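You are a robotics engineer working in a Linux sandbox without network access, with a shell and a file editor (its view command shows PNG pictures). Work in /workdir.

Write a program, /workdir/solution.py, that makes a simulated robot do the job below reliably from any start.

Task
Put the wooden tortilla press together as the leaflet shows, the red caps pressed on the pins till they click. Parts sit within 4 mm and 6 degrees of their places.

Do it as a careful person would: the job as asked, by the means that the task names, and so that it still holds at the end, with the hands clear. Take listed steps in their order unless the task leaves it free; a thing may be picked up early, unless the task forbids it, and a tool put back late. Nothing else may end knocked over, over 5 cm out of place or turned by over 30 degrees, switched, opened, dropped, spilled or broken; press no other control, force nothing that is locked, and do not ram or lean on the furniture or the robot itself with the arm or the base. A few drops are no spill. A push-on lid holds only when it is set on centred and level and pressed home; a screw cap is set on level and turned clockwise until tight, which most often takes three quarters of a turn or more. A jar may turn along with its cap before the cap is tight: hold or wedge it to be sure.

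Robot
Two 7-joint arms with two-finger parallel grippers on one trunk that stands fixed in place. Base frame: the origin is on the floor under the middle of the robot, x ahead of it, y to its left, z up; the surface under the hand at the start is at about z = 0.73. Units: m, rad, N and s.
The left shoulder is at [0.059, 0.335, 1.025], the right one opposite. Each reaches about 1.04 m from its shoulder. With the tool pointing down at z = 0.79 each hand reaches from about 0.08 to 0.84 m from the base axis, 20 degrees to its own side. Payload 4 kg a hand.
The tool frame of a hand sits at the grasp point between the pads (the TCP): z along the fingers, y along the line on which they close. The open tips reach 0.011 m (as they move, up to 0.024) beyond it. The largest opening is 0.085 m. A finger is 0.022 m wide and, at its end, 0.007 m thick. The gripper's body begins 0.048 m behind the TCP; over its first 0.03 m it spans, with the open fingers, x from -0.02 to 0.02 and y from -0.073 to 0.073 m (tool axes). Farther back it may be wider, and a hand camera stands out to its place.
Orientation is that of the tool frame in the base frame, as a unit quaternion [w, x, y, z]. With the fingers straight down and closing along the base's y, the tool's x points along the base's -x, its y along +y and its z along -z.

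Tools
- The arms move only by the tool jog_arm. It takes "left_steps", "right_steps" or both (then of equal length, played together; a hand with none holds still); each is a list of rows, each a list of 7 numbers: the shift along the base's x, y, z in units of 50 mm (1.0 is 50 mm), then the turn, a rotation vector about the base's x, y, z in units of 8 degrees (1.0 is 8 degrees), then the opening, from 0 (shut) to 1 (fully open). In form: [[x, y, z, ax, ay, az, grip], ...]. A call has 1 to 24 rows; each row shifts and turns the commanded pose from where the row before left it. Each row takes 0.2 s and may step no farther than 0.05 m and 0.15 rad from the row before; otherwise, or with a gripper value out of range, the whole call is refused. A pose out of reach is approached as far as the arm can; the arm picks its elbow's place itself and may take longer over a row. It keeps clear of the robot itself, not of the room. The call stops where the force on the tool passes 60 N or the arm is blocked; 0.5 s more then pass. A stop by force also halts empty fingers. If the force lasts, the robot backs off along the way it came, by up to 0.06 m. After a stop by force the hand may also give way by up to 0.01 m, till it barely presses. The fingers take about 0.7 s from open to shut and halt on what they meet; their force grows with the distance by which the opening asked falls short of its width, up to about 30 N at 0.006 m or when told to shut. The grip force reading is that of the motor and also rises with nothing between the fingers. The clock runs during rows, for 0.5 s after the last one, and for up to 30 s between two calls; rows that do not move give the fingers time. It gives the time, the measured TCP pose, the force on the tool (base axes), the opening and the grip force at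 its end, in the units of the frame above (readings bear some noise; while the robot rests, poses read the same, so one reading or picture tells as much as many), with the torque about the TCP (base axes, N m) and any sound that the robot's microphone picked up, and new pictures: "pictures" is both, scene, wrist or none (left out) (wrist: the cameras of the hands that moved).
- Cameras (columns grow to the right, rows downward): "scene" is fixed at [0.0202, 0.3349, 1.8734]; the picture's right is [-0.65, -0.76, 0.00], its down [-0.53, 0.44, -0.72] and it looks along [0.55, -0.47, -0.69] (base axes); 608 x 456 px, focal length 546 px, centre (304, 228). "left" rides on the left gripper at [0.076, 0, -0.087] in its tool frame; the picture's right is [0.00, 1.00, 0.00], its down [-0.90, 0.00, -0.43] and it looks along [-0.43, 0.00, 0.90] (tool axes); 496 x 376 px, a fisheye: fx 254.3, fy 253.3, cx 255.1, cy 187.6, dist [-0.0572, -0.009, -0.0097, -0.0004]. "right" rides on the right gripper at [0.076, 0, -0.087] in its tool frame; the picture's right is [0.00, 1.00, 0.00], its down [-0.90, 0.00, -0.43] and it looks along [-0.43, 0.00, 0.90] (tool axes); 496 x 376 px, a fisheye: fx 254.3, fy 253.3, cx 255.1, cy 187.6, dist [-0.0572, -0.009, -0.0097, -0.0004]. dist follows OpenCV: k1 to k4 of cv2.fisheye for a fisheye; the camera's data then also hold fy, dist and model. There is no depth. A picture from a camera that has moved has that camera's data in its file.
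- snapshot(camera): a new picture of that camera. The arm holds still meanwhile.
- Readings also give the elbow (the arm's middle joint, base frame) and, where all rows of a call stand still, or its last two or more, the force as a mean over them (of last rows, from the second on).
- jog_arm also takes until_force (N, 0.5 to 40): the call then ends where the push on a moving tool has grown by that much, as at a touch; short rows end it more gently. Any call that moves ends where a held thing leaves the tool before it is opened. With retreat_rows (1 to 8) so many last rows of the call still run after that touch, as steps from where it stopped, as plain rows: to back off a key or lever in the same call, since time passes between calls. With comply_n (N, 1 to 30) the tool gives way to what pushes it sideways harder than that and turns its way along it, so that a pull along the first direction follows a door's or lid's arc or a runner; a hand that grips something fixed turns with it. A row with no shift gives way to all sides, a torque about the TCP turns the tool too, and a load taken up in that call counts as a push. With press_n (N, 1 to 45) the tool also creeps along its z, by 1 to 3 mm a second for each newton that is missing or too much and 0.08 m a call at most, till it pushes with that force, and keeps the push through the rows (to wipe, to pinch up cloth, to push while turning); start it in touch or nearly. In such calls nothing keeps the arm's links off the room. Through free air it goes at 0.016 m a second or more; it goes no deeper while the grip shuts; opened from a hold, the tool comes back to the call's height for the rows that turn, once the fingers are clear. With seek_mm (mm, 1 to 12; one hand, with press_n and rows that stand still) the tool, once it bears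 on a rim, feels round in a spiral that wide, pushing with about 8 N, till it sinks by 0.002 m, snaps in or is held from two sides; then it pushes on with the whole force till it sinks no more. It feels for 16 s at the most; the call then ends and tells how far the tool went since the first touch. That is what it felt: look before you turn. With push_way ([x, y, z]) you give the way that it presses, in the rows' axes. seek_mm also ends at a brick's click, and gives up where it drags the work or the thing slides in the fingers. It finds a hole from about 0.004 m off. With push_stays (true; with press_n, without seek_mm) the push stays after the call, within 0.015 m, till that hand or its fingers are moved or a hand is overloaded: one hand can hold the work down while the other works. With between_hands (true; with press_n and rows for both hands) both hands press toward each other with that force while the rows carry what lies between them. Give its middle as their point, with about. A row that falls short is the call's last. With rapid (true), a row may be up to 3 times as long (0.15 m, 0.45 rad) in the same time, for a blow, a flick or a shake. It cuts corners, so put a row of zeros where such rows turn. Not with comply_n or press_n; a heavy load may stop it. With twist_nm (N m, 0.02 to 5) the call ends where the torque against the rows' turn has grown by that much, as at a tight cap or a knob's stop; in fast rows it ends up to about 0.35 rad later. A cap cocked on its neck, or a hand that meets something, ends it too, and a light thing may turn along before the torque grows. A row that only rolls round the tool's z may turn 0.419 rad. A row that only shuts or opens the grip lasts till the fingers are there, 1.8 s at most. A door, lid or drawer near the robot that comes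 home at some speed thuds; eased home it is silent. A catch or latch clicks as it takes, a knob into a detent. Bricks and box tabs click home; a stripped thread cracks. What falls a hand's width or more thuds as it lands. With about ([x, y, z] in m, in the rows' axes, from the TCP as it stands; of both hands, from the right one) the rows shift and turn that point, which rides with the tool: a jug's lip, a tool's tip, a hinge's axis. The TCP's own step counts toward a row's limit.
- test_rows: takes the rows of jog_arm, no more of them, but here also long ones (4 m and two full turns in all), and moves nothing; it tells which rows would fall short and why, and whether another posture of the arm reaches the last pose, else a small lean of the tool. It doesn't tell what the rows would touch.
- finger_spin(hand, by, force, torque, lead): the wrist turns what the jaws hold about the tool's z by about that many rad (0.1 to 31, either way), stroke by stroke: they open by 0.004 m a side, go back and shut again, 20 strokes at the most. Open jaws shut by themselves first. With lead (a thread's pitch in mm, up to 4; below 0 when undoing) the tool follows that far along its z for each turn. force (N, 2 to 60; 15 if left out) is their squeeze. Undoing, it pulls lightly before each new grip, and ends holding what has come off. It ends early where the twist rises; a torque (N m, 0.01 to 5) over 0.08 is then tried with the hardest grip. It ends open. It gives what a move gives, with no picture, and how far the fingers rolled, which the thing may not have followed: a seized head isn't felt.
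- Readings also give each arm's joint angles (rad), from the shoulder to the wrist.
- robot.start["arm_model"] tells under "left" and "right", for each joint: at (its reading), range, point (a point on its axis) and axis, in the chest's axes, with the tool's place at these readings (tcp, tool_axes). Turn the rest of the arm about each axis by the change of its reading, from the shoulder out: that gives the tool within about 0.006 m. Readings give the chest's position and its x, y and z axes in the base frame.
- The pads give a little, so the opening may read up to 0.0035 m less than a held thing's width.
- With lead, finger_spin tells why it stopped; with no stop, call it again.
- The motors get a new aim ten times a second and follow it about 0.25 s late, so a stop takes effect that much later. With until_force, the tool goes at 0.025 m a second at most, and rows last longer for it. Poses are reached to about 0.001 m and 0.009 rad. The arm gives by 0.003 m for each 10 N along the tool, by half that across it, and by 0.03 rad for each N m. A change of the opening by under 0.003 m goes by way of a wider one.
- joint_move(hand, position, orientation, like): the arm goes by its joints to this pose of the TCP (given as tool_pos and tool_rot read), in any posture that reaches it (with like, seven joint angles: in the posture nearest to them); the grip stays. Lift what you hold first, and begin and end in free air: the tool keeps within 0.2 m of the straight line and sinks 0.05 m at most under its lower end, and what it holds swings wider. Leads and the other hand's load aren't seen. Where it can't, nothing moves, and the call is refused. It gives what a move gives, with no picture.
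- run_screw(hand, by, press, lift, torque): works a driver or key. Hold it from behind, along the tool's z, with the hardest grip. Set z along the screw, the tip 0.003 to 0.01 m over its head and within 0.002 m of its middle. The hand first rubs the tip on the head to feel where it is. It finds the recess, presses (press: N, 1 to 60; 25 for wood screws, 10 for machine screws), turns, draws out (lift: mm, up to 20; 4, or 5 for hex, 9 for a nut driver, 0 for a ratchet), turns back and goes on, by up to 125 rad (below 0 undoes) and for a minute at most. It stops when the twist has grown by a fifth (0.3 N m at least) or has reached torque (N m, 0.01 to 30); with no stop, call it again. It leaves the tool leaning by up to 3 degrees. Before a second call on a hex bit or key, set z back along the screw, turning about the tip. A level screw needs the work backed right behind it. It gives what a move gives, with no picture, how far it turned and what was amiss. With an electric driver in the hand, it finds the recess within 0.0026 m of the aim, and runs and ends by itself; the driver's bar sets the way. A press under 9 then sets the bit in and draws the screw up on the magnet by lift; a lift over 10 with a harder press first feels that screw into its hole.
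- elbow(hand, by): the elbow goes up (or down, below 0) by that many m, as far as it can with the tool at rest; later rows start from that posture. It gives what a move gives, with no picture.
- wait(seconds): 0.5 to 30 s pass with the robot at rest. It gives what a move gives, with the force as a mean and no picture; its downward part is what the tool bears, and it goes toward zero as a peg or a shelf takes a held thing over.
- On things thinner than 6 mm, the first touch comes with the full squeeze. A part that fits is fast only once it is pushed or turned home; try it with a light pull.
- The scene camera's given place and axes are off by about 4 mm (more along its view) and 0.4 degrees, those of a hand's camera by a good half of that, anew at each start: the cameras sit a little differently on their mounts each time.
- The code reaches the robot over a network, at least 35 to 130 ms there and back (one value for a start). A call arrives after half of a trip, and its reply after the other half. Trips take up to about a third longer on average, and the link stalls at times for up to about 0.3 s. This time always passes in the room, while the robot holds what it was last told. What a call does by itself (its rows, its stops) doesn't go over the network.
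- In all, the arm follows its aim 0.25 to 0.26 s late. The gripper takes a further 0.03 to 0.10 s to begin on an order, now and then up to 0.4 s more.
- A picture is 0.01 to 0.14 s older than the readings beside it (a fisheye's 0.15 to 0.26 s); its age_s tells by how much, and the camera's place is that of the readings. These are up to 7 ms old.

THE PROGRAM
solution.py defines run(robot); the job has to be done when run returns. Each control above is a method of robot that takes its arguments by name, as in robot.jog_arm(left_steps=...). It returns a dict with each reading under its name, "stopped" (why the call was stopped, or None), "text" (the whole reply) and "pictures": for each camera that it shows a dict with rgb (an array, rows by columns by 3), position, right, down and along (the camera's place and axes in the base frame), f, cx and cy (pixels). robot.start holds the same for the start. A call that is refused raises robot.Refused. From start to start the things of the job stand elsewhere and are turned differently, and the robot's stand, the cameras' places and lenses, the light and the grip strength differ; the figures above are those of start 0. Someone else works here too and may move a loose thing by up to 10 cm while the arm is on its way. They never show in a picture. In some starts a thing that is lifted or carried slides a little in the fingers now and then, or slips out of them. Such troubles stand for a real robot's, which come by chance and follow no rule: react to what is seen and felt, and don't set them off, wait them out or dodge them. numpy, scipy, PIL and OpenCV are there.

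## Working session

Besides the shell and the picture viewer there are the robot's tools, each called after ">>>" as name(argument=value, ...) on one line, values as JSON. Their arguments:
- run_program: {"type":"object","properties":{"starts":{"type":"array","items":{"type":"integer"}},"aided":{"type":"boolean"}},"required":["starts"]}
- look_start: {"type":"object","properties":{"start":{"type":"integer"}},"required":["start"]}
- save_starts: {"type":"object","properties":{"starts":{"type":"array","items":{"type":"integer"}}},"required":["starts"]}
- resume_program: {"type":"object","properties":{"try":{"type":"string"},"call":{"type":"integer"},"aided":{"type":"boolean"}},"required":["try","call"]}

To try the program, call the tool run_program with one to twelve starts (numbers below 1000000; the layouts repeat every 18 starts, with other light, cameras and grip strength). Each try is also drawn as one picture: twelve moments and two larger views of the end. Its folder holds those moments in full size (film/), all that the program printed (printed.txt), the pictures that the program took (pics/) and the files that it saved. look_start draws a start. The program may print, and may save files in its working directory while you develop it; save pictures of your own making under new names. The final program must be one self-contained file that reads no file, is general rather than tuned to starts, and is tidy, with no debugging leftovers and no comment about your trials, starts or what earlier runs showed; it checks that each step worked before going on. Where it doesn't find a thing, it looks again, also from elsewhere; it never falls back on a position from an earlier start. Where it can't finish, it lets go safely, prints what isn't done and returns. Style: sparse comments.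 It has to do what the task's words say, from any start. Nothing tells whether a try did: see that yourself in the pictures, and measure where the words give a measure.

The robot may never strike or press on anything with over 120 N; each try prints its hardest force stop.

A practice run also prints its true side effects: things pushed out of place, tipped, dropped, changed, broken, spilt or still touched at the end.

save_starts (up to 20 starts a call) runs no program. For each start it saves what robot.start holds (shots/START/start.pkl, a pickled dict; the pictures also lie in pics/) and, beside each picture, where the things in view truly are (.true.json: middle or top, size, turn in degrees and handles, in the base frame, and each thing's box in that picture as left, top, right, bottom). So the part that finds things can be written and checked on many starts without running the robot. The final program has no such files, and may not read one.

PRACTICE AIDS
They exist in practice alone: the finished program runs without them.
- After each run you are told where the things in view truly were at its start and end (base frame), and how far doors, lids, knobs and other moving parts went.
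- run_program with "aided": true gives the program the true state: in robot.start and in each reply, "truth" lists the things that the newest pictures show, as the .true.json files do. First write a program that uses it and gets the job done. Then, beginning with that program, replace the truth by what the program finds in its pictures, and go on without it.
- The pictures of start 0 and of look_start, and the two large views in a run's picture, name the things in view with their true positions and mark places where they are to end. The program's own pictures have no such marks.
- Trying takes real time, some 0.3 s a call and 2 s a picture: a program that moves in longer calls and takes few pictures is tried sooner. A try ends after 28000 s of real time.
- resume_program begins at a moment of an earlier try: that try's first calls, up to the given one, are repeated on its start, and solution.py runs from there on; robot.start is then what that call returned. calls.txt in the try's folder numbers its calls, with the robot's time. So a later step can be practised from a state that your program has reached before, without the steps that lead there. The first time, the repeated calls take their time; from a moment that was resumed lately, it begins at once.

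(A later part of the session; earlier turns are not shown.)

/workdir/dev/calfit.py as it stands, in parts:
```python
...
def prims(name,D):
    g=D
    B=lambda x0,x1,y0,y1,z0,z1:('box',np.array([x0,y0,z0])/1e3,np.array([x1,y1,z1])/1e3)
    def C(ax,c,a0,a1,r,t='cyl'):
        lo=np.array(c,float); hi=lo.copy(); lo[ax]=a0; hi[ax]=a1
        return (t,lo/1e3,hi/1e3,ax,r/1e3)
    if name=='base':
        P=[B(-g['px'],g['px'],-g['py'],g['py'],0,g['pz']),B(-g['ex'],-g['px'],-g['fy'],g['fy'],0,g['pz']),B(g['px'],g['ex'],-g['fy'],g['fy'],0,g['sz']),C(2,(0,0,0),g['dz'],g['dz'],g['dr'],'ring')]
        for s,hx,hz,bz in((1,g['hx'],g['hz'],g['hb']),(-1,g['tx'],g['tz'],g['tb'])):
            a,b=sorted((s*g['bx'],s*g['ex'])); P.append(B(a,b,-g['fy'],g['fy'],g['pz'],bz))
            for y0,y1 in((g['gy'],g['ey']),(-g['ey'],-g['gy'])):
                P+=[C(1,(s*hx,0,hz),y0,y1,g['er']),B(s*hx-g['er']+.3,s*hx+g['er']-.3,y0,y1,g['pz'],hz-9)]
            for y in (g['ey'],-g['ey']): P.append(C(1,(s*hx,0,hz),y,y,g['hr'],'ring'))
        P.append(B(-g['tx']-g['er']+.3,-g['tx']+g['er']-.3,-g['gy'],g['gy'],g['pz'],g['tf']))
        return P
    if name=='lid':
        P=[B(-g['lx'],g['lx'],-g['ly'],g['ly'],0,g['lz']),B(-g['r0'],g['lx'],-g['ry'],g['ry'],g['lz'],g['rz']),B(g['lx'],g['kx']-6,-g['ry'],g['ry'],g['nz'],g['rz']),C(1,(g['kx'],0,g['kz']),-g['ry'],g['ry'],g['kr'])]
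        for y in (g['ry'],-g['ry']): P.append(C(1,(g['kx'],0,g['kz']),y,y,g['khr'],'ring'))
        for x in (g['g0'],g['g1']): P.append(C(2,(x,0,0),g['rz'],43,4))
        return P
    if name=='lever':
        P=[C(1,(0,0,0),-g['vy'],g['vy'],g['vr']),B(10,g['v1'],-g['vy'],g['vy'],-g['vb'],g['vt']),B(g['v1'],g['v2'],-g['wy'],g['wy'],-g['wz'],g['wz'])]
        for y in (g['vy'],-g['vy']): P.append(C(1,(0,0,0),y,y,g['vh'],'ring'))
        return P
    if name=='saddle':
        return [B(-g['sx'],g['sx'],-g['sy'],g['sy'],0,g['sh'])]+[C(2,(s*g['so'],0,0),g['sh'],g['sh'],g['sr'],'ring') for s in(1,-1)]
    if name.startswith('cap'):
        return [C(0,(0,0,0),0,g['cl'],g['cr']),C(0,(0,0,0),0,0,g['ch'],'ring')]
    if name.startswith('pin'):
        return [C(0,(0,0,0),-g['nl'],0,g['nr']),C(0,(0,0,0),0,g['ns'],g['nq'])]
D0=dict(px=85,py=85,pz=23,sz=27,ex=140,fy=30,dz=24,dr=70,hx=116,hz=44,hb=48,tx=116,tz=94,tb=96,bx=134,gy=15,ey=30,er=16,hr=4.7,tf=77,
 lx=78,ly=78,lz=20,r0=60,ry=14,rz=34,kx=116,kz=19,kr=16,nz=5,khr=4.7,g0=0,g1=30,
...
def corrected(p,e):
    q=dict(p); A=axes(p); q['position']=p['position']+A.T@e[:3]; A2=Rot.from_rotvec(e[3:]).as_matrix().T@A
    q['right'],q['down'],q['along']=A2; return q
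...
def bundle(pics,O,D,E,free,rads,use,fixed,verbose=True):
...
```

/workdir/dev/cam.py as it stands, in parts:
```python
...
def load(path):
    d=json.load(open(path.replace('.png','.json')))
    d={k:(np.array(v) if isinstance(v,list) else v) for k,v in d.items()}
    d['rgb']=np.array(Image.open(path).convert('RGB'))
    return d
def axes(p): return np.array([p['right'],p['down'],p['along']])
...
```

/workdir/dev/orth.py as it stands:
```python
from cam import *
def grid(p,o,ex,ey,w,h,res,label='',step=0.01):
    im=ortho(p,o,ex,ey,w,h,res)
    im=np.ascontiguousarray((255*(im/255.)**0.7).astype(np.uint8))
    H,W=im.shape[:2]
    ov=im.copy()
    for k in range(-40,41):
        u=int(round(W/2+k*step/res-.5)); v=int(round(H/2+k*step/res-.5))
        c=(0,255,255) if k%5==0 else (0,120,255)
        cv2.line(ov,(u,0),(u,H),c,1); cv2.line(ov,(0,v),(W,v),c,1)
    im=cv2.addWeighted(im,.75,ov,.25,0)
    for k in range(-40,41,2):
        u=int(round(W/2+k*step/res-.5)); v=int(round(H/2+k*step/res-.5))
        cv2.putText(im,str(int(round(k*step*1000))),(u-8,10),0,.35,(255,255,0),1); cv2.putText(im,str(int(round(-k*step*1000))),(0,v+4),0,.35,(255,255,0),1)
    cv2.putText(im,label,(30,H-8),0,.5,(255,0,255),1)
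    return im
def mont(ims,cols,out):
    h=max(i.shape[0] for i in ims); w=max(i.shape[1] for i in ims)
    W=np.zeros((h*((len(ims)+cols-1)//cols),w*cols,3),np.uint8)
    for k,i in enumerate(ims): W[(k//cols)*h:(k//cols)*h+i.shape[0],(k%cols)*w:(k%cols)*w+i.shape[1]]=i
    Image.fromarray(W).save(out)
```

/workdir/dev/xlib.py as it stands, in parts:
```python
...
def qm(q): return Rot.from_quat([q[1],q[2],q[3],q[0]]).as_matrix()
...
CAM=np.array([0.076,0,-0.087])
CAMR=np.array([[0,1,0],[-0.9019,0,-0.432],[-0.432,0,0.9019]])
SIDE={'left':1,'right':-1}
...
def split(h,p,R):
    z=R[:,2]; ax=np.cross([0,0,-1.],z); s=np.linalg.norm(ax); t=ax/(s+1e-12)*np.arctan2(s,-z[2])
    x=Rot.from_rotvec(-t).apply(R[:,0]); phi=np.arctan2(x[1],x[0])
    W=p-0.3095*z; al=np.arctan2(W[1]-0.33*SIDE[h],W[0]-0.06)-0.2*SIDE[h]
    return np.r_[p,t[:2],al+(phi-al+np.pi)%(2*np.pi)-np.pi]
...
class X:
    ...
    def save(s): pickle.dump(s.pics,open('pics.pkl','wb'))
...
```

View /workdir/pics/m0.png

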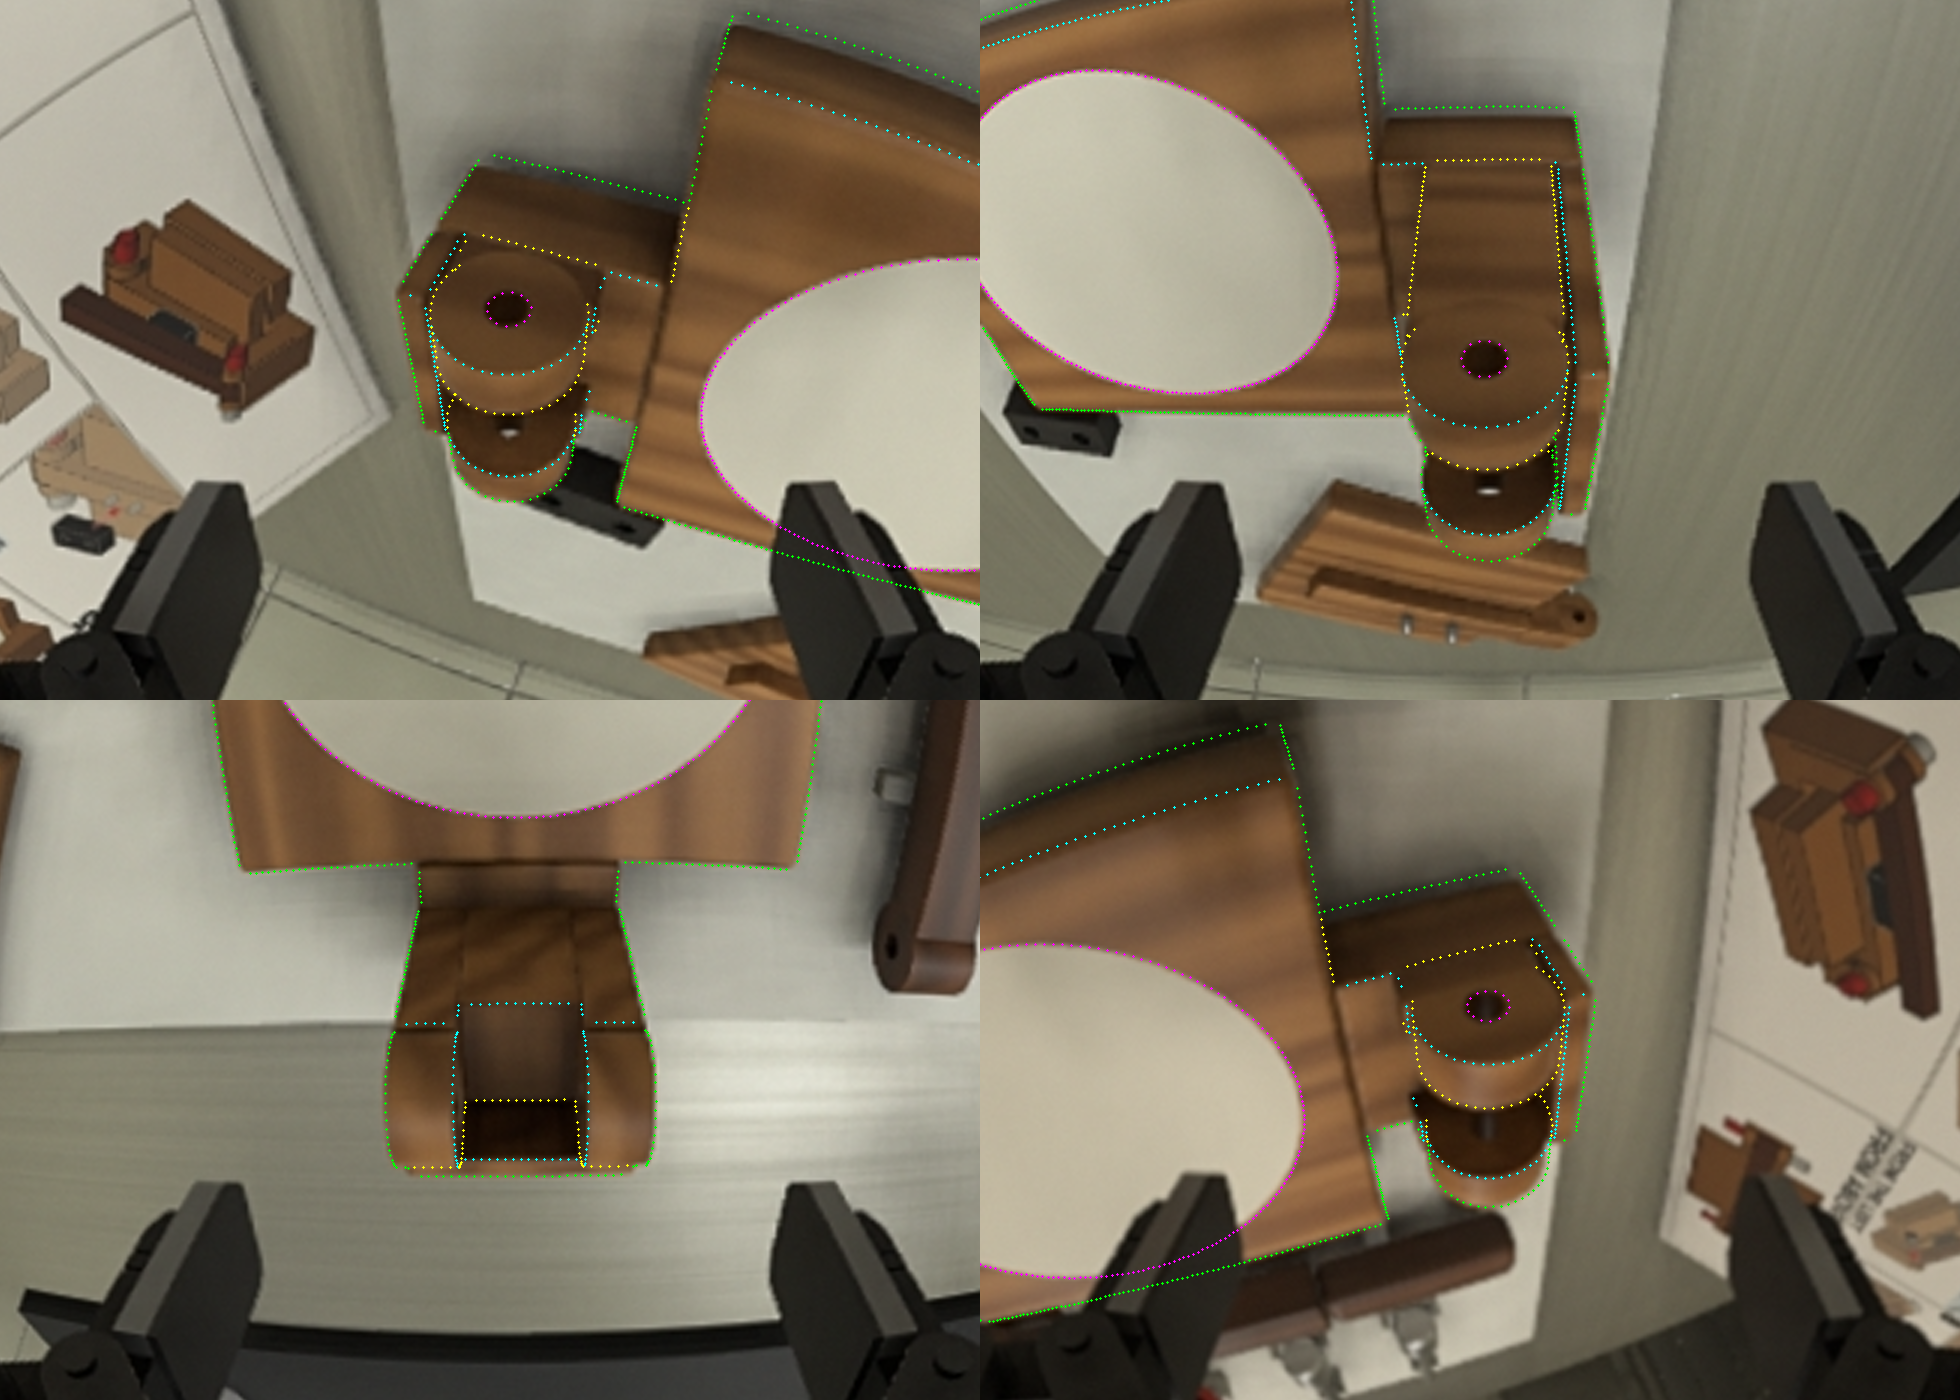

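View /workdir/pics/m1.png

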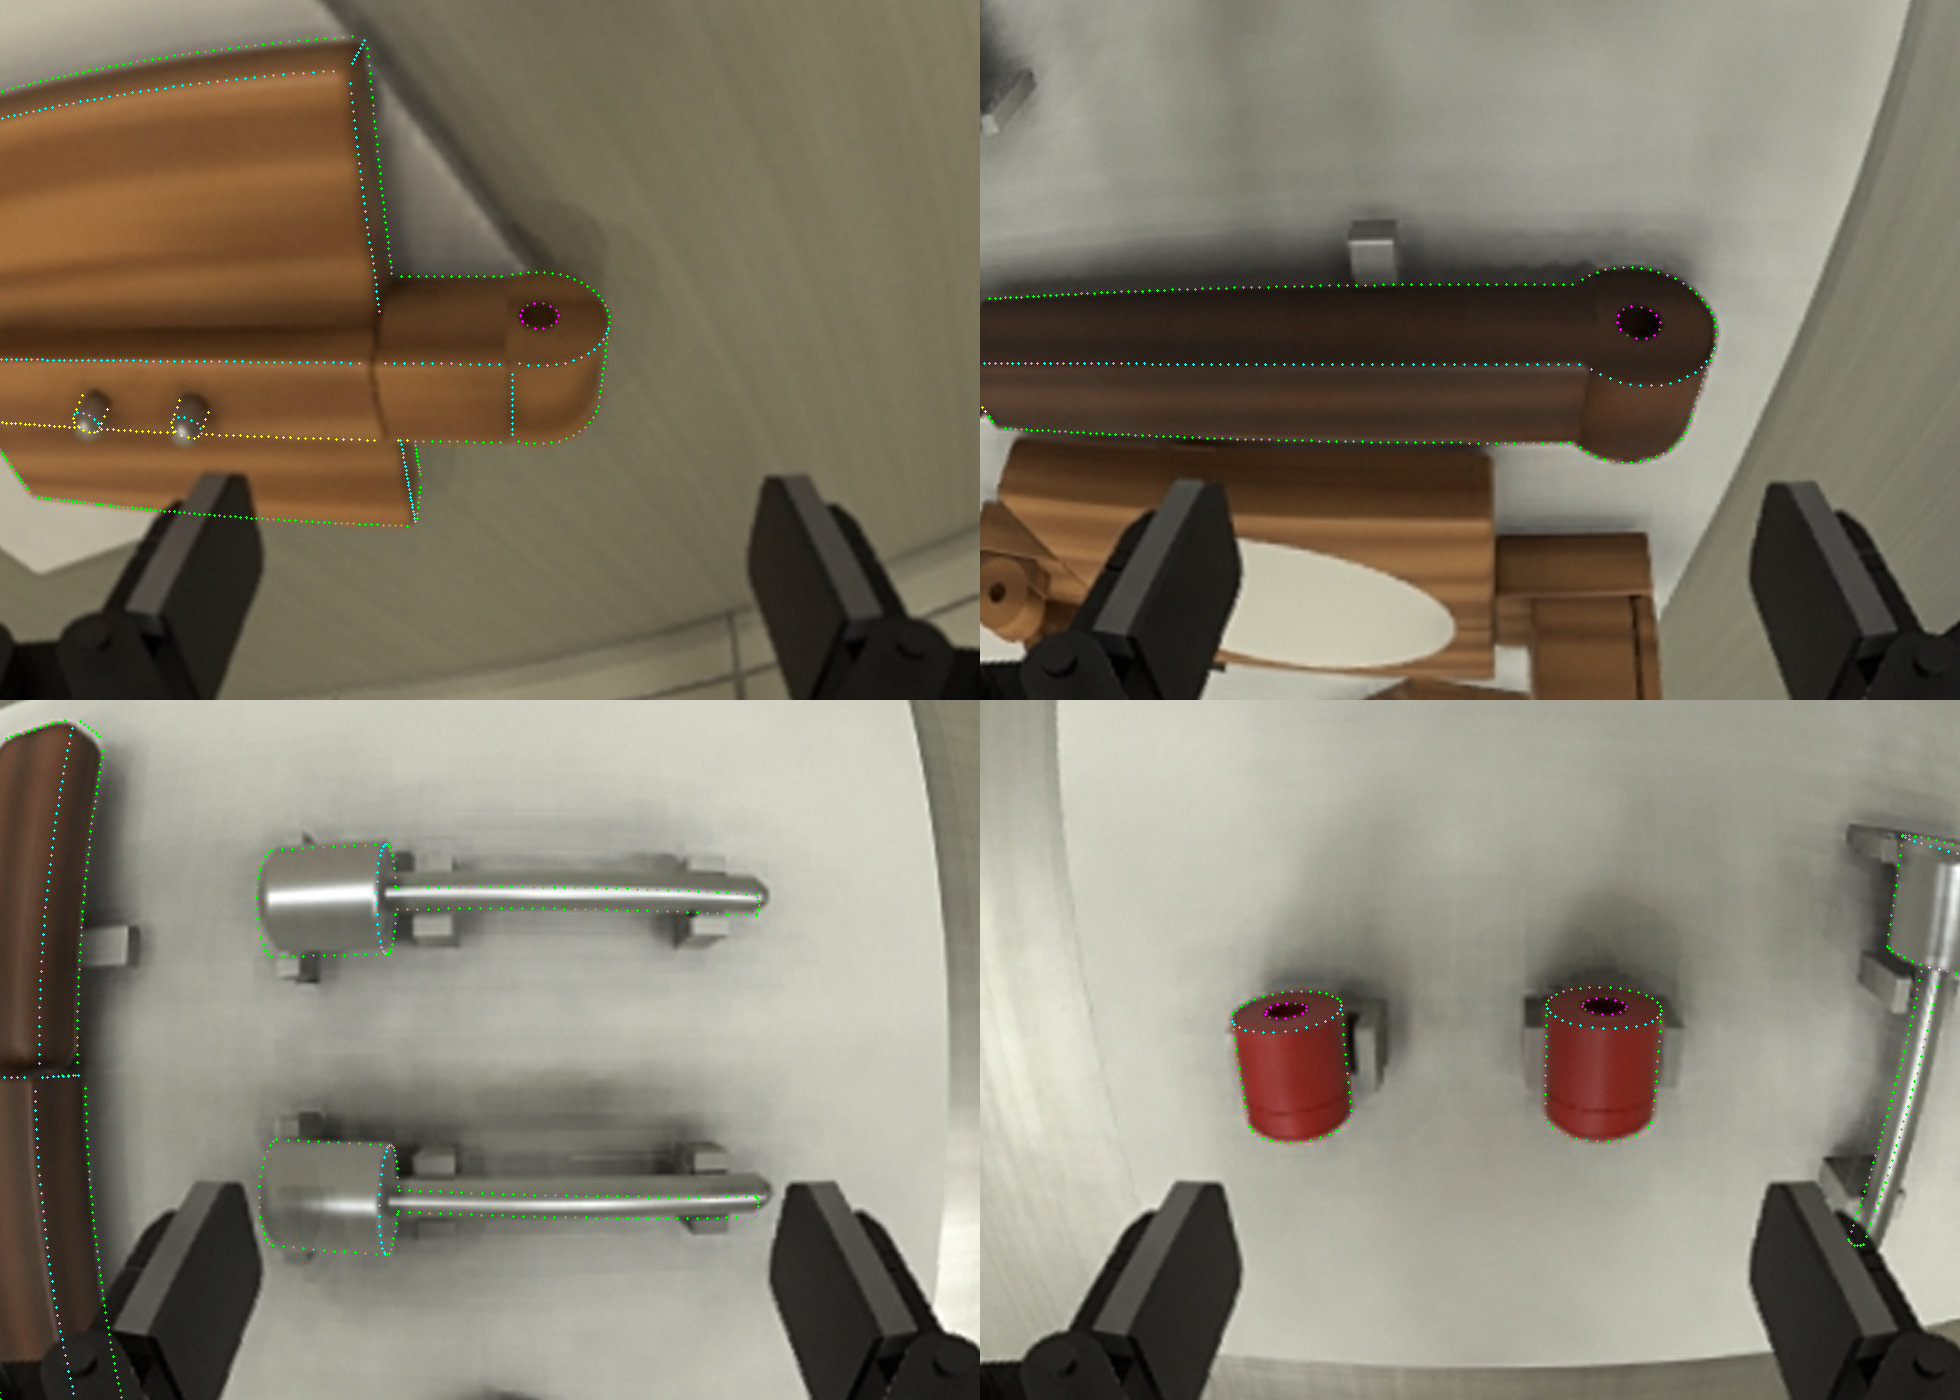

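```bash
cd /workdir/dev; sed -i "s/B(-g\['px'\],g\['px'\],-g\['py'\],g\['py'\],0,g\['pz'\]),B(-g\['ex'\],-g\['px'\],-g\['fy'\],g\['fy'\],0,g\['pz'\]),B(g\['px'\],g\['ex'\],-g\['fy'\],g\['fy'\],0,g\['sz'\])/B(-g['px'],g['px'],-g['py'],g['py'],g['b0'],g['pz']),B(-g['ex'],-g['px'],-g['fy'],g['fy'],g['b0'],g['pz']),B(g['px'],g['ex'],-g['fy'],g['fy'],g['b0'],g['sz'])/; s/D0=dict(/D0=dict(b0=4,/" calfit.py
cat > c2.py <<'EOF'
from calfit import *
np.set_printoptions(suppress=True,precision=2,linewidth=150)
P=pickle.load(open('../runs/005_start12/pics.pkl','rb'))
O,D,E=pickle.load(open('c1.pkl','rb')); D['b0']=4
O={k:v for k,v in O.items() if k[:3]!='pin'}
def use(i,n):
    t=P[i]['tag']
    return n==t or (n[:3] in('cap','pin') and t=='pins') or (n=='base' and i in(13,14,15,19,20,43)) or (n=='saddle' and i in(0,3,4,5,29,30,31,32))or(n=='lever' and i in(4,8,21,23,24,25,29,30))or(n=='lid' and i in(3,4,29))
fixed={n:(4,5) for n in O}; fixed['base']=(2,4,5); fixed['lid']=(2,4,5); fixed['saddle']=(2,4,5)
import sys
if sys.argv[1]=='fix':
    for n in('cap0','cap1','lever'): O[n][2]=.762; fixed[n]=(2,4,5)
    E['right'][2]-=.0018
    for k in 'pz sz dz hz hb tz tb tf sh'.split(): D[k]-=1.7
O,D,E,M,r=bundle(P,O,D,E,[k for k in D if k not in('nl','nr','ns','nq')],[5,4,3,2,2],use,fixed)
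print({k:round(float(v),1) for k,v in D.items()})
for n in O: print(n,O[n][:3]*1e3,np.degrees(O[n][3:]))
for n in E: print(n,E[n][:3]*1e3,np.degrees(E[n][3:]))
k=0; per={}
for m in M:
    per.setdefault(m[0],[]).append(r[k:k+len(m[2])]); k+=len(m[2])
print({i:round(float(np.median(abs(np.concatenate(v)))),2) for i,v in per.items()})
pickle.dump((O,D,E),open(f'c2{sys.argv[1]}.pkl','wb'))
EOF
export OMP_NUM_THREADS=1; python3 c2.py fix > /tmp/a & python3 c2.py free > /tmp/b; wait; cat /tmp/a /tmp/b
```

```text
5 22032 med 0.387
4 21783 med 0.37
3 21717 med 0.354
2 21501 med 0.334
2 21525 med 0.334
{'px': 84.4, 'py': 84.4, 'pz': 28.4, 'sz': 28.6, 'ex': 139.3, 'fy': 29.6, 'dz': 29.7, 'dr': 69.9, 'hx': 114.7, 'hz': 46.8, 'hb': 50.1, 'tx': 114.9, 'tz': 95.7, 'tb': 99.4, 'bx': 132.8, 'gy': 14.9, 'ey': 29.9, 'er': 16.5, 'hr': 4.6, 'tf': 79.1, 'lx': 77.5, 'ly': 77.5, 'lz': 19.2, 'r0': 59.6, 'ry': 13.7, 'rz': 34.0, 'kx': 114.8, 'kz': 17.7, 'kr': 16.5, 'nz': 3.4, 'khr': 4.5, 'g0': -0.6, 'g1': 29.9, 'vy': 13.8, 'vr': 17.5, 'v1': 163.6, 'vb': 9.2, 'vt': 12.7, 'v2': 247.8, 'wy': 13.3, 'wz': 10.1, 'vh': 4.3, 'sx': 27.7, 'sy': 13.5, 'sh': 21.7, 'so': 15.0, 'sr': 4.5, 'cl': 23.4, 'cr': 11.0, 'ch': 4.7, 'nl': 23.3, 'nr': 10.9, 'ns': 72.8, 'nq': 2.1, 'b0': 5.9}
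base [607.79  64.23 742.  ] [ 0.24  0.   -0.  ]
lid [543.35 344.97 742.  ] [149.67   0.    -0.  ]
lever [494.1 -81.2 762. ] [ 0.26  0.   -0.  ]
saddle [700.43 180.36 742.  ] [-7.88  0.   -0.  ]
cap0 [ 563.31 -183.84  762.  ] [-89.19   0.     0.  ]
cap1 [ 502.71 -184.23  762.  ] [-89.  -0.  -0.]
left [ 1.71 -0.07 -1.69] [ 0.06  0.2  -0.14]
right [ 0.8  -0.53  4.95] [-0.21 -0.15  0.05]
{0: 0.23, 1: 0.38, 2: 0.31, 3: 0.29, 4: 0.28, 5: 0.23, 6: 0.27, 7: 0.38, 8: 0.31, 9: 0.27, 10: 0.23, 11: 0.33, 12: 0.3, 13: 0.19, 14: 0.19, 15: 0.31, 16: 0.48, 17: 0.37, 18: 0.28, 19: 0.37, 20: 0.27, 21: 0.41, 22: 0.79, 23: 0.36, 24: 0.54, 25: 0.38, 26: 0.47, 27: 0.75, 28: 1.22, 29: 0.34, 30: 0.85, 31: 0.61, 32: 0.65, 33: 0.75, 34: 0.29, 35: 0.35, 36: 0.33, 37: 0.26, 38: 0.27, 39: 0.25, 40: 0.31, 41: 0.4, 42: 0.28, 43: 0.96, 44: 0.4}
5 21897 med 0.367
4 21724 med 0.355
3 21723 med 0.341
2 21574 med 0.325
2 21574 med 0.326
{'px': 84.4, 'py': 84.4, 'pz': 28.5, 'sz': 28.7, 'ex': 139.3, 'fy': 29.6, 'dz': 29.8, 'dr': 69.9, 'hx': 114.7, 'hz': 46.9, 'hb': 50.2, 'tx': 114.9, 'tz': 95.8, 'tb': 99.5, 'bx': 132.7, 'gy': 14.9, 'ey': 29.9, 'er': 16.5, 'hr': 4.6, 'tf': 79.2, 'lx': 77.5, 'ly': 77.5, 'lz': 19.3, 'r0': 59.6, 'ry': 13.7, 'rz': 34.1, 'kx': 114.8, 'kz': 17.8, 'kr': 16.5, 'nz': 3.4, 'khr': 4.4, 'g0': -0.6, 'g1': 29.9, 'vy': 13.8, 'vr': 16.3, 'v1': 164.1, 'vb': 10.8, 'vt': 11.0, 'v2': 248.3, 'wy': 13.2, 'wz': 8.3, 'vh': 4.5, 'sx': 27.7, 'sy': 13.5, 'sh': 21.7, 'so': 15.0, 'sr': 4.6, 'cl': 22.8, 'cr': 10.7, 'ch': 4.1, 'nl': 23.3, 'nr': 10.9, 'ns': 72.8, 'nq': 2.1, 'b0': 6.0}
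base [607.77  64.22 742.  ] [ 0.24  0.   -0.  ]
lid [543.33 344.97 742.  ] [149.66   0.    -0.  ]
lever [493.63 -81.37 763.79] [ 0.33  0.   -0.  ]
saddle [700.39 180.35 742.  ] [-7.88  0.   -0.  ]
cap0 [ 563.4  -183.74  764.01] [-89.52   0.     0.  ]
cap1 [ 503.57 -184.08  763.86] [-89.71   0.     0.  ]
left [ 1.77 -0.   -1.71] [ 0.07  0.19 -0.14]
right [ 0.81 -0.42  4.86] [-0.2  -0.15  0.06]
{0: 0.24, 1: 0.37, 2: 0.31, 3: 0.3, 4: 0.26, 5: 0.22, 6: 0.29, 7: 0.38, 8: 0.3, 9: 0.25, 10: 0.22, 11: 0.33, 12: 0.29, 13: 0.19, 14: 0.2, 15: 0.29, 16: 0.38, 17: 0.35, 18: 0.26, 19: 0.36, 20: 0.29, 21: 0.39, 22: 0.15, 23: 0.3, 24: 0.55, 25: 0.32, 26: 0.75, 27: 1.24, 28: 0.33, 29: 0.33, 30: 0.87, 31: 0.59, 32: 0.63, 33: 0.73, 34: 0.27, 35: 0.35, 36: 0.35, 37: 0.25, 38: 0.26, 39: 0.23, 40: 0.31, 41: 0.4, 42: 0.29, 43: 0.94, 44: 0.39}
```

```bash
cd /workdir/dev; cat > c3.py <<'EOF'
from calfit import *
from xlib import CAM,CAMR
np.set_printoptions(suppress=True,precision=2,linewidth=150)
P=pickle.load(open('../runs/005_start12/pics.pkl','rb'))
O,D,E=pickle.load(open('c2free.pkl','rb'))
for i in list(range(16))+[19,20,29,30,31,32,33,43,44]:
    p=P[i]; h=p['hand']
    o={'base':O['base'].copy()}
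    o,_,e,M,r=bundle([p],o,D,{h:E[h].copy()},[],[4,3,2,2],lambda i,n:True,{'base':range(6)},False)
    q=corrected(p,e[h]); q0=corrected(p,E[h])
    tgt=np.array([.607,.064,.78]); a=np.linalg.norm(tgt-q['position'])
    # where the base seems to be, relative to the joint solution
    seem=(tgt-q['position'])@axes(q).T@axes(q0)+q0['position']-tgt
    print(i,h,e[h][:3]*1e3,np.degrees(e[h][3:]),'seems',seem*1e3,np.median(abs(r)).round(2),p['age_s'],((p['position']-p['tp'])@p['tR']*1e3).round(1))
print(P[0]['f'],P[0]['fy'],P[0]['cx'],P[0]['cy'],P[0]['dist'],P[30]['f'],P[30]['dist'])
EOF
python3 c3.py
```

```text
0 right [1.09 0.08 5.76] [-0.08 -0.25  0.12] seems [ 0.24 -0.    0.87] 0.14 0.19 [ 76.3   0.9 -88.1]
1 right [ 0.7  -0.25  5.34] [-0.2  -0.17  0.11] seems [0.17 0.48 0.34] 0.19 0.188 [ 76.4   0.9 -88. ]
2 right [ 0.45 -0.55  5.86] [-0.2  -0.09  0.02] seems [-0.09  0.19  0.91] 0.15 0.198 [ 75.5   0.8 -88.5]
3 right [1.02 0.47 5.24] [-0.05 -0.18  0.11] seems [0.11 0.22 0.36] 0.12 0.189 [ 76.9   0.4 -87.8]
4 right [ 0.56 -0.69  5.09] [-0.26 -0.11  0.11] seems [ 0.04 -0.05  0.22] 0.14 0.208 [ 77.   -0.2 -87.7]
5 right [ 1.05 -0.23  4.92] [-0.16 -0.19  0.14] seems [ 0.03 -0.03  0.12] 0.15 0.186 [ 76.9  -0.4 -87.6]
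6 right [ 1.02 -0.62  4.65] [-0.19 -0.18  0.11] seems [0.08 0.18 0.02] 0.15 0.191 [ 74.7  -1.4 -87.6]
7 right [ 1.71 -0.14  4.7 ] [-0.15 -0.31  0.08] seems [ 0.42 -0.24  0.09] 0.19 0.18 [ 75.2  -1.4 -87.3]
8 right [ 0.57 -0.54  4.36] [-0.29 -0.05  0.09] seems [ 0.22  0.1  -0.59] 0.18 0.201 [ 75.   -0.6 -88.2]
9 right [ 0.66 -0.57  4.82] [-0.2  -0.14  0.08] seems [-0.1   0.17  0.14] 0.18 0.203 [ 74.7  -0.7 -88.4]
10 right [ 0.75 -0.41  4.99] [-0.27 -0.13  0.12] seems [ 0.03 -0.22  0.09] 0.21 0.201 [ 75.5  -0.8 -88.1]
11 right [ 1.34 -0.76  4.78] [-0.2  -0.23  0.03] seems [-0.09  0.44 -0.08] 0.16 0.177 [ 75.9  -1.  -88.4]
12 right [ 1.18 -0.05  4.95] [-0.18 -0.19  0.03] seems [ 0.28  0.21 -0.15] 0.15 0.186 [ 76.3  -0.3 -88.4]
13 right [1.4  0.63 4.66] [-0.02 -0.26  0.11] seems [ 0.2   0.17 -0.46] 0.15 0.192 [ 77.1  -0.2 -87.7]
14 right [1.65 0.57 5.09] [ 0.08 -0.35  0.12] seems [0.09 0.22 0.13] 0.14 0.191 [ 76.9  -0.6 -88. ]
15 right [0.61 0.36 4.8 ] [ 0.02 -0.17  0.12] seems [ 0.05 -0.18 -0.44] 0.14 0.188 [ 77.1  -0.1 -87.6]
19 right [1.27 1.64 3.23] [ 0.45 -0.16  0.2 ] seems [0.02 0.59 0.19] 0.18 0.207 [ 75.5  -0.8 -88.1]
20 right [1.36 0.43 4.76] [ 0.03 -0.32 -0.02] seems [ 0.23  0.06 -0.7 ] 0.14 0.203 [ 76.8   0.8 -87.9]
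29 left [ 1.57  0.3  -1.98] [ 0.2   0.14 -0.1 ] seems [-0.33 -0.49 -0.29] 0.16 0.186 [ 75.9   0.4 -88.5]
30 left [ 2.27 -0.33 -2.07] [ 0.15 -0.25 -0.18] seems [-0.53 -0.79 -0.29] 0.14 0.174 [ 76.    0.5 -88. ]
31 left [ 2.52  0.03 -2.61] [ 0.11  0.26 -0.16] seems [-0.73 -0.61 -0.76] 0.21 0.177 [ 74.8   0.1 -87.7]
32 left [ 2.75  1.51 -3.5 ] [ 0.35  0.24 -0.01] seems [-1.26 -1.2  -1.33] 0.25 0.199 [ 74.6  -0.4 -87.5]
33 left [ 2.85  0.28 -2.53] [ 0.15  0.18 -0.06] seems [-1.07 -0.55 -0.65] 0.23 0.201 [ 74.5  -0.5 -87.7]
43 left [ 0.88 -0.82 -2.72] [ 0.14  0.07 -0.12] seems [-0.97 -1.25 -0.65] 0.21 0.182 [ 75.6   0.8 -88. ]
44 left [ 3.21 -1.65 -2.4 ] [-0.37  0.09 -0.03] seems [-0.86 -1.   -1.45] 0.27 0.196 [ 75.2  -0.4 -87.6]
254.3 253.3 255.1 187.6 [-0.06 -0.01 -0.01 -0.  ] 254.3 [-0.06 -0.01 -0.01 -0.  ]
```

```bash
cd /workdir/dev; cat > c4.py <<'EOF'
from calfit import *
from xlib import *
np.set_printoptions(suppress=True,precision=2,linewidth=150)
P=pickle.load(open('../runs/005_start12/pics.pkl','rb'))
for h in SIDE:
    Q=[p for p in P if p['hand']==h]
    A=np.concatenate([np.c_[p['tR'],np.eye(3)] for p in Q]); b=np.concatenate([p['position']-p['tp'] for p in Q])
    x=np.linalg.lstsq(A,b,rcond=None)[0]; print(h,x*1e3,np.std(A@x-b)*1e3)
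    print(np.degrees([Rot.from_matrix(axes(p).T@CAMR@p['tR'].T).as_rotvec() for p in Q[:8]]).T)
    print((np.array([p['position']-p['tp']-p['tR']@x[:3] for p in Q[:18]])*1e3).T)
for i in range(6):
    d=pickle.load(open(f'../shots/{i}/start.pkl','rb'))
    print(i,[((d['pictures'][h]['position']-d[h+'_tool_pos'])@qm(d[h+'_tool_rot'])*1e3) for h in SIDE],[(np.array(d['arm_model'][h]['tcp'])+d['chest position']-d[h+'_tool_pos'])*1e3 for h in SIDE])
EOF
python3 c4.py
```

```text
left [ 75.68   0.   -86.81  -0.45  -0.6    1.2 ] 0.15186402730164555
[[-0.02 -0.    0.1   0.1   0.13 -0.01  0.07  0.07]
 [-0.11 -0.12 -0.02 -0.06 -0.06  0.04 -0.1  -0.03]
 [ 0.02 -0.07 -0.06  0.01  0.01  0.01  0.02 -0.07]]
[[-0.46 -0.46 -0.3  -0.39 -0.5  -0.43 -0.68 -0.22 -0.68 -0.46 -0.42 -0.53 -0.49 -0.29 -0.57 -0.38]
 [-0.34 -0.51 -0.37 -0.81 -0.66 -0.53 -0.66 -0.58 -0.65 -0.49 -0.61 -0.63 -0.72 -0.67 -0.82 -0.49]
 [ 1.61  1.18  1.17  1.    1.32  1.03  1.17  1.14  1.39  1.13  1.44  1.38  1.18  1.19  1.1   0.76]]
right [ 75.71   0.   -87.02   0.86   0.36   1.24] 0.19933641978762673
[[ 0.08  0.04  0.02  0.08  0.01 -0.09 -0.15 -0.06]
 [-0.03 -0.03  0.01 -0.09 -0.18 -0.14 -0.04 -0.01]
 [-0.05  0.03 -0.02  0.01  0.04  0.   -0.04 -0.  ]]
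[[0.94 0.91 0.71 0.93 0.91 0.6  0.93 1.18 0.63 0.7  0.83 0.84 0.88 0.97 0.69 0.99 1.23 0.54]
 [0.15 0.66 0.34 0.34 0.19 0.41 0.77 0.29 0.38 0.29 0.24 0.63 0.27 0.19 0.63 0.1  0.19 0.12]
 [1.26 0.96 1.45 1.16 1.14 1.14 1.35 0.97 1.34 1.68 1.09 1.42 1.15 1.16 1.4  1.1  1.38 1.17]]
0 [array([ 74.9,  -0.2, -88.2]), array([ 76.23,   0.85, -88.35])] [array([0. , 0. , 0.2]), array([ 0.,  0., -0.])]
1 [array([ 75.3,  -0.5, -87.9]), array([ 75.53,   0.65, -88.25])] [array([0.2, 0.3, 0.2]), array([0.2, 0.2, 0.3])]
2 [array([ 76.5,   0.5, -88.2]), array([ 75.3,  -0.8, -88.5])] [array([-0. , -0.2,  0.1]), array([ 0.1, -0.2,  0.1])]
3 [array([ 75.92,  -0.3 , -87.85]), array([ 75.02,   0.2 , -87.85])] [array([-0.1,  0. ,  0.1]), array([ 0. , -0. ,  0.1])]
4 [array([ 76.02,  -0.4 , -87.85]), array([ 75. ,   0.2, -88. ])] [array([-0.2,  0.1, -0. ]), array([-0.2, -0.1,  0.1])]
5 [array([ 75.3,  -0.8, -87.9]), array([ 75.3,   1. , -88.3])] [array([ 0.1,  0.2, -0.2]), array([ 0.2,  0.3, -0. ])]
```

```bash
cd /workdir/dev; cat > c5.py <<'EOF'
from calfit import *
from xlib import *
np.set_printoptions(suppress=True,precision=2,linewidth=150)
P=pickle.load(open('../runs/005_start12/pics.pkl','rb'))
for p in P:
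    R=axes(p).T@CAMR; p['position']=p['tp']+R@[.0757,0,-.087]
O,D,E=pickle.load(open('c2free.pkl','rb'))
for n in O: O[n][:2]-=[.0008,.0003]
for n in('cap0','cap1','lever'): O[n][2]-=.0012
for k in 'pz sz dz hz hb tz tb tf sh b0 lz rz kz nz'.split(): D[k]-=1.2
def use(i,n):
    t=P[i]['tag']
    return n==t or (n[:3] in('cap','pin') and t=='pins') or (n=='base' and i in(13,14,15,19,20,43)) or (n=='saddle' and i in(0,3,4,5,29,30,31,32))or(n=='lever' and i in(4,8,21,23,24,25,29,30))or(n=='lid' and i in(3,4,29))
fixed={n:(4,5) for n in O}; fixed['base']=(2,4,5); fixed['lid']=(2,4,5); fixed['saddle']=(2,4,5)
O,D,E,M,r=bundle(P,O,D,E,[k for k in D if k not in('nl','nr','ns','nq')],[4,3,2,2],use,fixed)
print({k:round(float(v),1) for k,v in D.items()})
for n in O: print(n,O[n][:3]*1e3,np.degrees(O[n][3:]))
for n in E: print(n,E[n][:3]*1e3,np.degrees(E[n][3:]))
k=0; per={}
for m in M:
    per.setdefault(m[0],[]).append(r[k:k+len(m[2])]); k+=len(m[2])
print({i:round(float(np.median(abs(np.concatenate(v)))),2) for i,v in per.items()})
pickle.dump((O,D,E),open(f'c5.pkl','wb'))
EOF
python3 c5.py
```

```text
4 21740 med 0.269
3 21733 med 0.266
2 21608 med 0.254
2 21616 med 0.254
{'px': 84.5, 'py': 84.5, 'pz': 26.9, 'sz': 26.9, 'ex': 139.4, 'fy': 29.7, 'dz': 28.1, 'dr': 70.0, 'hx': 114.9, 'hz': 45.4, 'hb': 48.7, 'tx': 115.0, 'tz': 94.4, 'tb': 98.0, 'bx': 132.9, 'gy': 14.8, 'ey': 30.0, 'er': 16.4, 'hr': 4.5, 'tf': 77.9, 'lx': 77.5, 'ly': 77.5, 'lz': 18.5, 'r0': 59.5, 'ry': 13.7, 'rz': 33.1, 'kx': 114.6, 'kz': 17.1, 'kr': 16.5, 'nz': 2.8, 'khr': 4.5, 'g0': -0.6, 'g1': 29.8, 'vy': 13.8, 'vr': 16.4, 'v1': 164.2, 'vb': 10.6, 'vt': 11.2, 'v2': 249.0, 'wy': 13.4, 'wz': 7.6, 'vh': 4.5, 'sx': 27.8, 'sy': 13.7, 'sh': 19.9, 'so': 15.0, 'sr': 4.6, 'cl': 23.3, 'cr': 10.7, 'ch': 4.1, 'nl': 23.3, 'nr':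 10.9, 'ns': 72.8, 'nq': 2.1, 'b0': 4.3}
base [607.07  64.06 742.  ] [ 0.24  0.   -0.  ]
lid [543.6  345.65 742.  ] [149.64   0.    -0.  ]
lever [492.75 -81.48 762.14] [ 0.25  0.   -0.  ]
saddle [700.45 180.52 742.  ] [-7.72  0.   -0.  ]
cap0 [ 562.43 -183.95  762.1 ] [-89.55   0.     0.  ]
cap1 [ 502.55 -184.23  762.08] [-89.81   0.     0.  ]
left [ 1.6  -0.31 -1.81] [-0.03  0.21 -0.11]
right [ 0.89 -0.73  5.1 ] [-0.17 -0.18  0.07]
{0: 0.24, 1: 0.24, 2: 0.2, 3: 0.22, 4: 0.18, 5: 0.23, 6: 0.23, 7: 0.26, 8: 0.37, 9: 0.23, 10: 0.27, 11: 0.21, 12: 0.16, 13: 0.18, 14: 0.15, 15: 0.17, 16: 0.35, 17: 0.34, 18: 0.3, 19: 0.27, 20: 0.29, 21: 0.35, 22: 0.18, 23: 0.31, 24: 0.38, 25: 0.36, 26: 0.25, 27: 0.35, 28: 0.42, 29: 0.25, 30: 0.26, 31: 0.24, 32: 0.34, 33: 0.23, 34: 0.19, 35: 0.26, 36: 0.37, 37: 0.31, 38: 0.19, 39: 0.25, 40: 0.26, 41: 0.44, 42: 0.23, 43: 0.25, 44: 0.23}
```

```bash
cd /workdir/dev; cat > c6.py <<'EOF'
from calfit import *
from xlib import *
from orth import grid
P=pickle.load(open('../runs/005_start12/pics.pkl','rb'))
O,D,E=pickle.load(open('c5.pkl','rb'))
for i,p in enumerate(P):
    R=axes(p).T@CAMR; p['position']=p['tp']+R@[.0757,0,-.087]; P[i]=corrected(p,E[p['hand']])
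ex,ey,ez=np.eye(3)
r=.00013
ims=[grid(P[14],[.692,-.150,.762],ex,-ez,.06,.05,r,'pin end-on y=-150',.005),grid(P[15],[.5625,-.19,.762],ex,-ez,.06,.05,r,'cap end-on',.005),grid(P[28],[.5625,-.202,.762],ex,-ez,.06,.05,r,'cap end-on',.005),grid(P[28],[.6325,-.155,.762],ex,-ez,.06,.05,r,'pin front',.005)]
mont(ims,4,'/tmp/a.png')
ims=[grid(P[25],[.6325-.015,-.197,.762],-ey,-ez,.12,.05,r,'pin side x-15',.005),grid(P[21],[.6925-.015,-.197,.762],-ey,-ez,.12,.05,r,'pin side x-15',.005),
grid(P[21],[.6325,-.197,.758],-ey,-ex,.12,.05,r,'top z758',.005),grid(P[26],[.5625,-.197,.756],-ey,-ex,.12,.05,r,'top z756',.005)]
mont(ims,2,'/tmp/b.png')
mont([np.array(Image.open('/tmp/b.png')),np.array(Image.open('/tmp/a.png'))],1,'../pics/m0.png')
Image.open('../pics/m0.png').crop((0,0,1846,1160)).save('../pics/m0.png')
EOF
python3 c6.py
```

```text
(no output)
```

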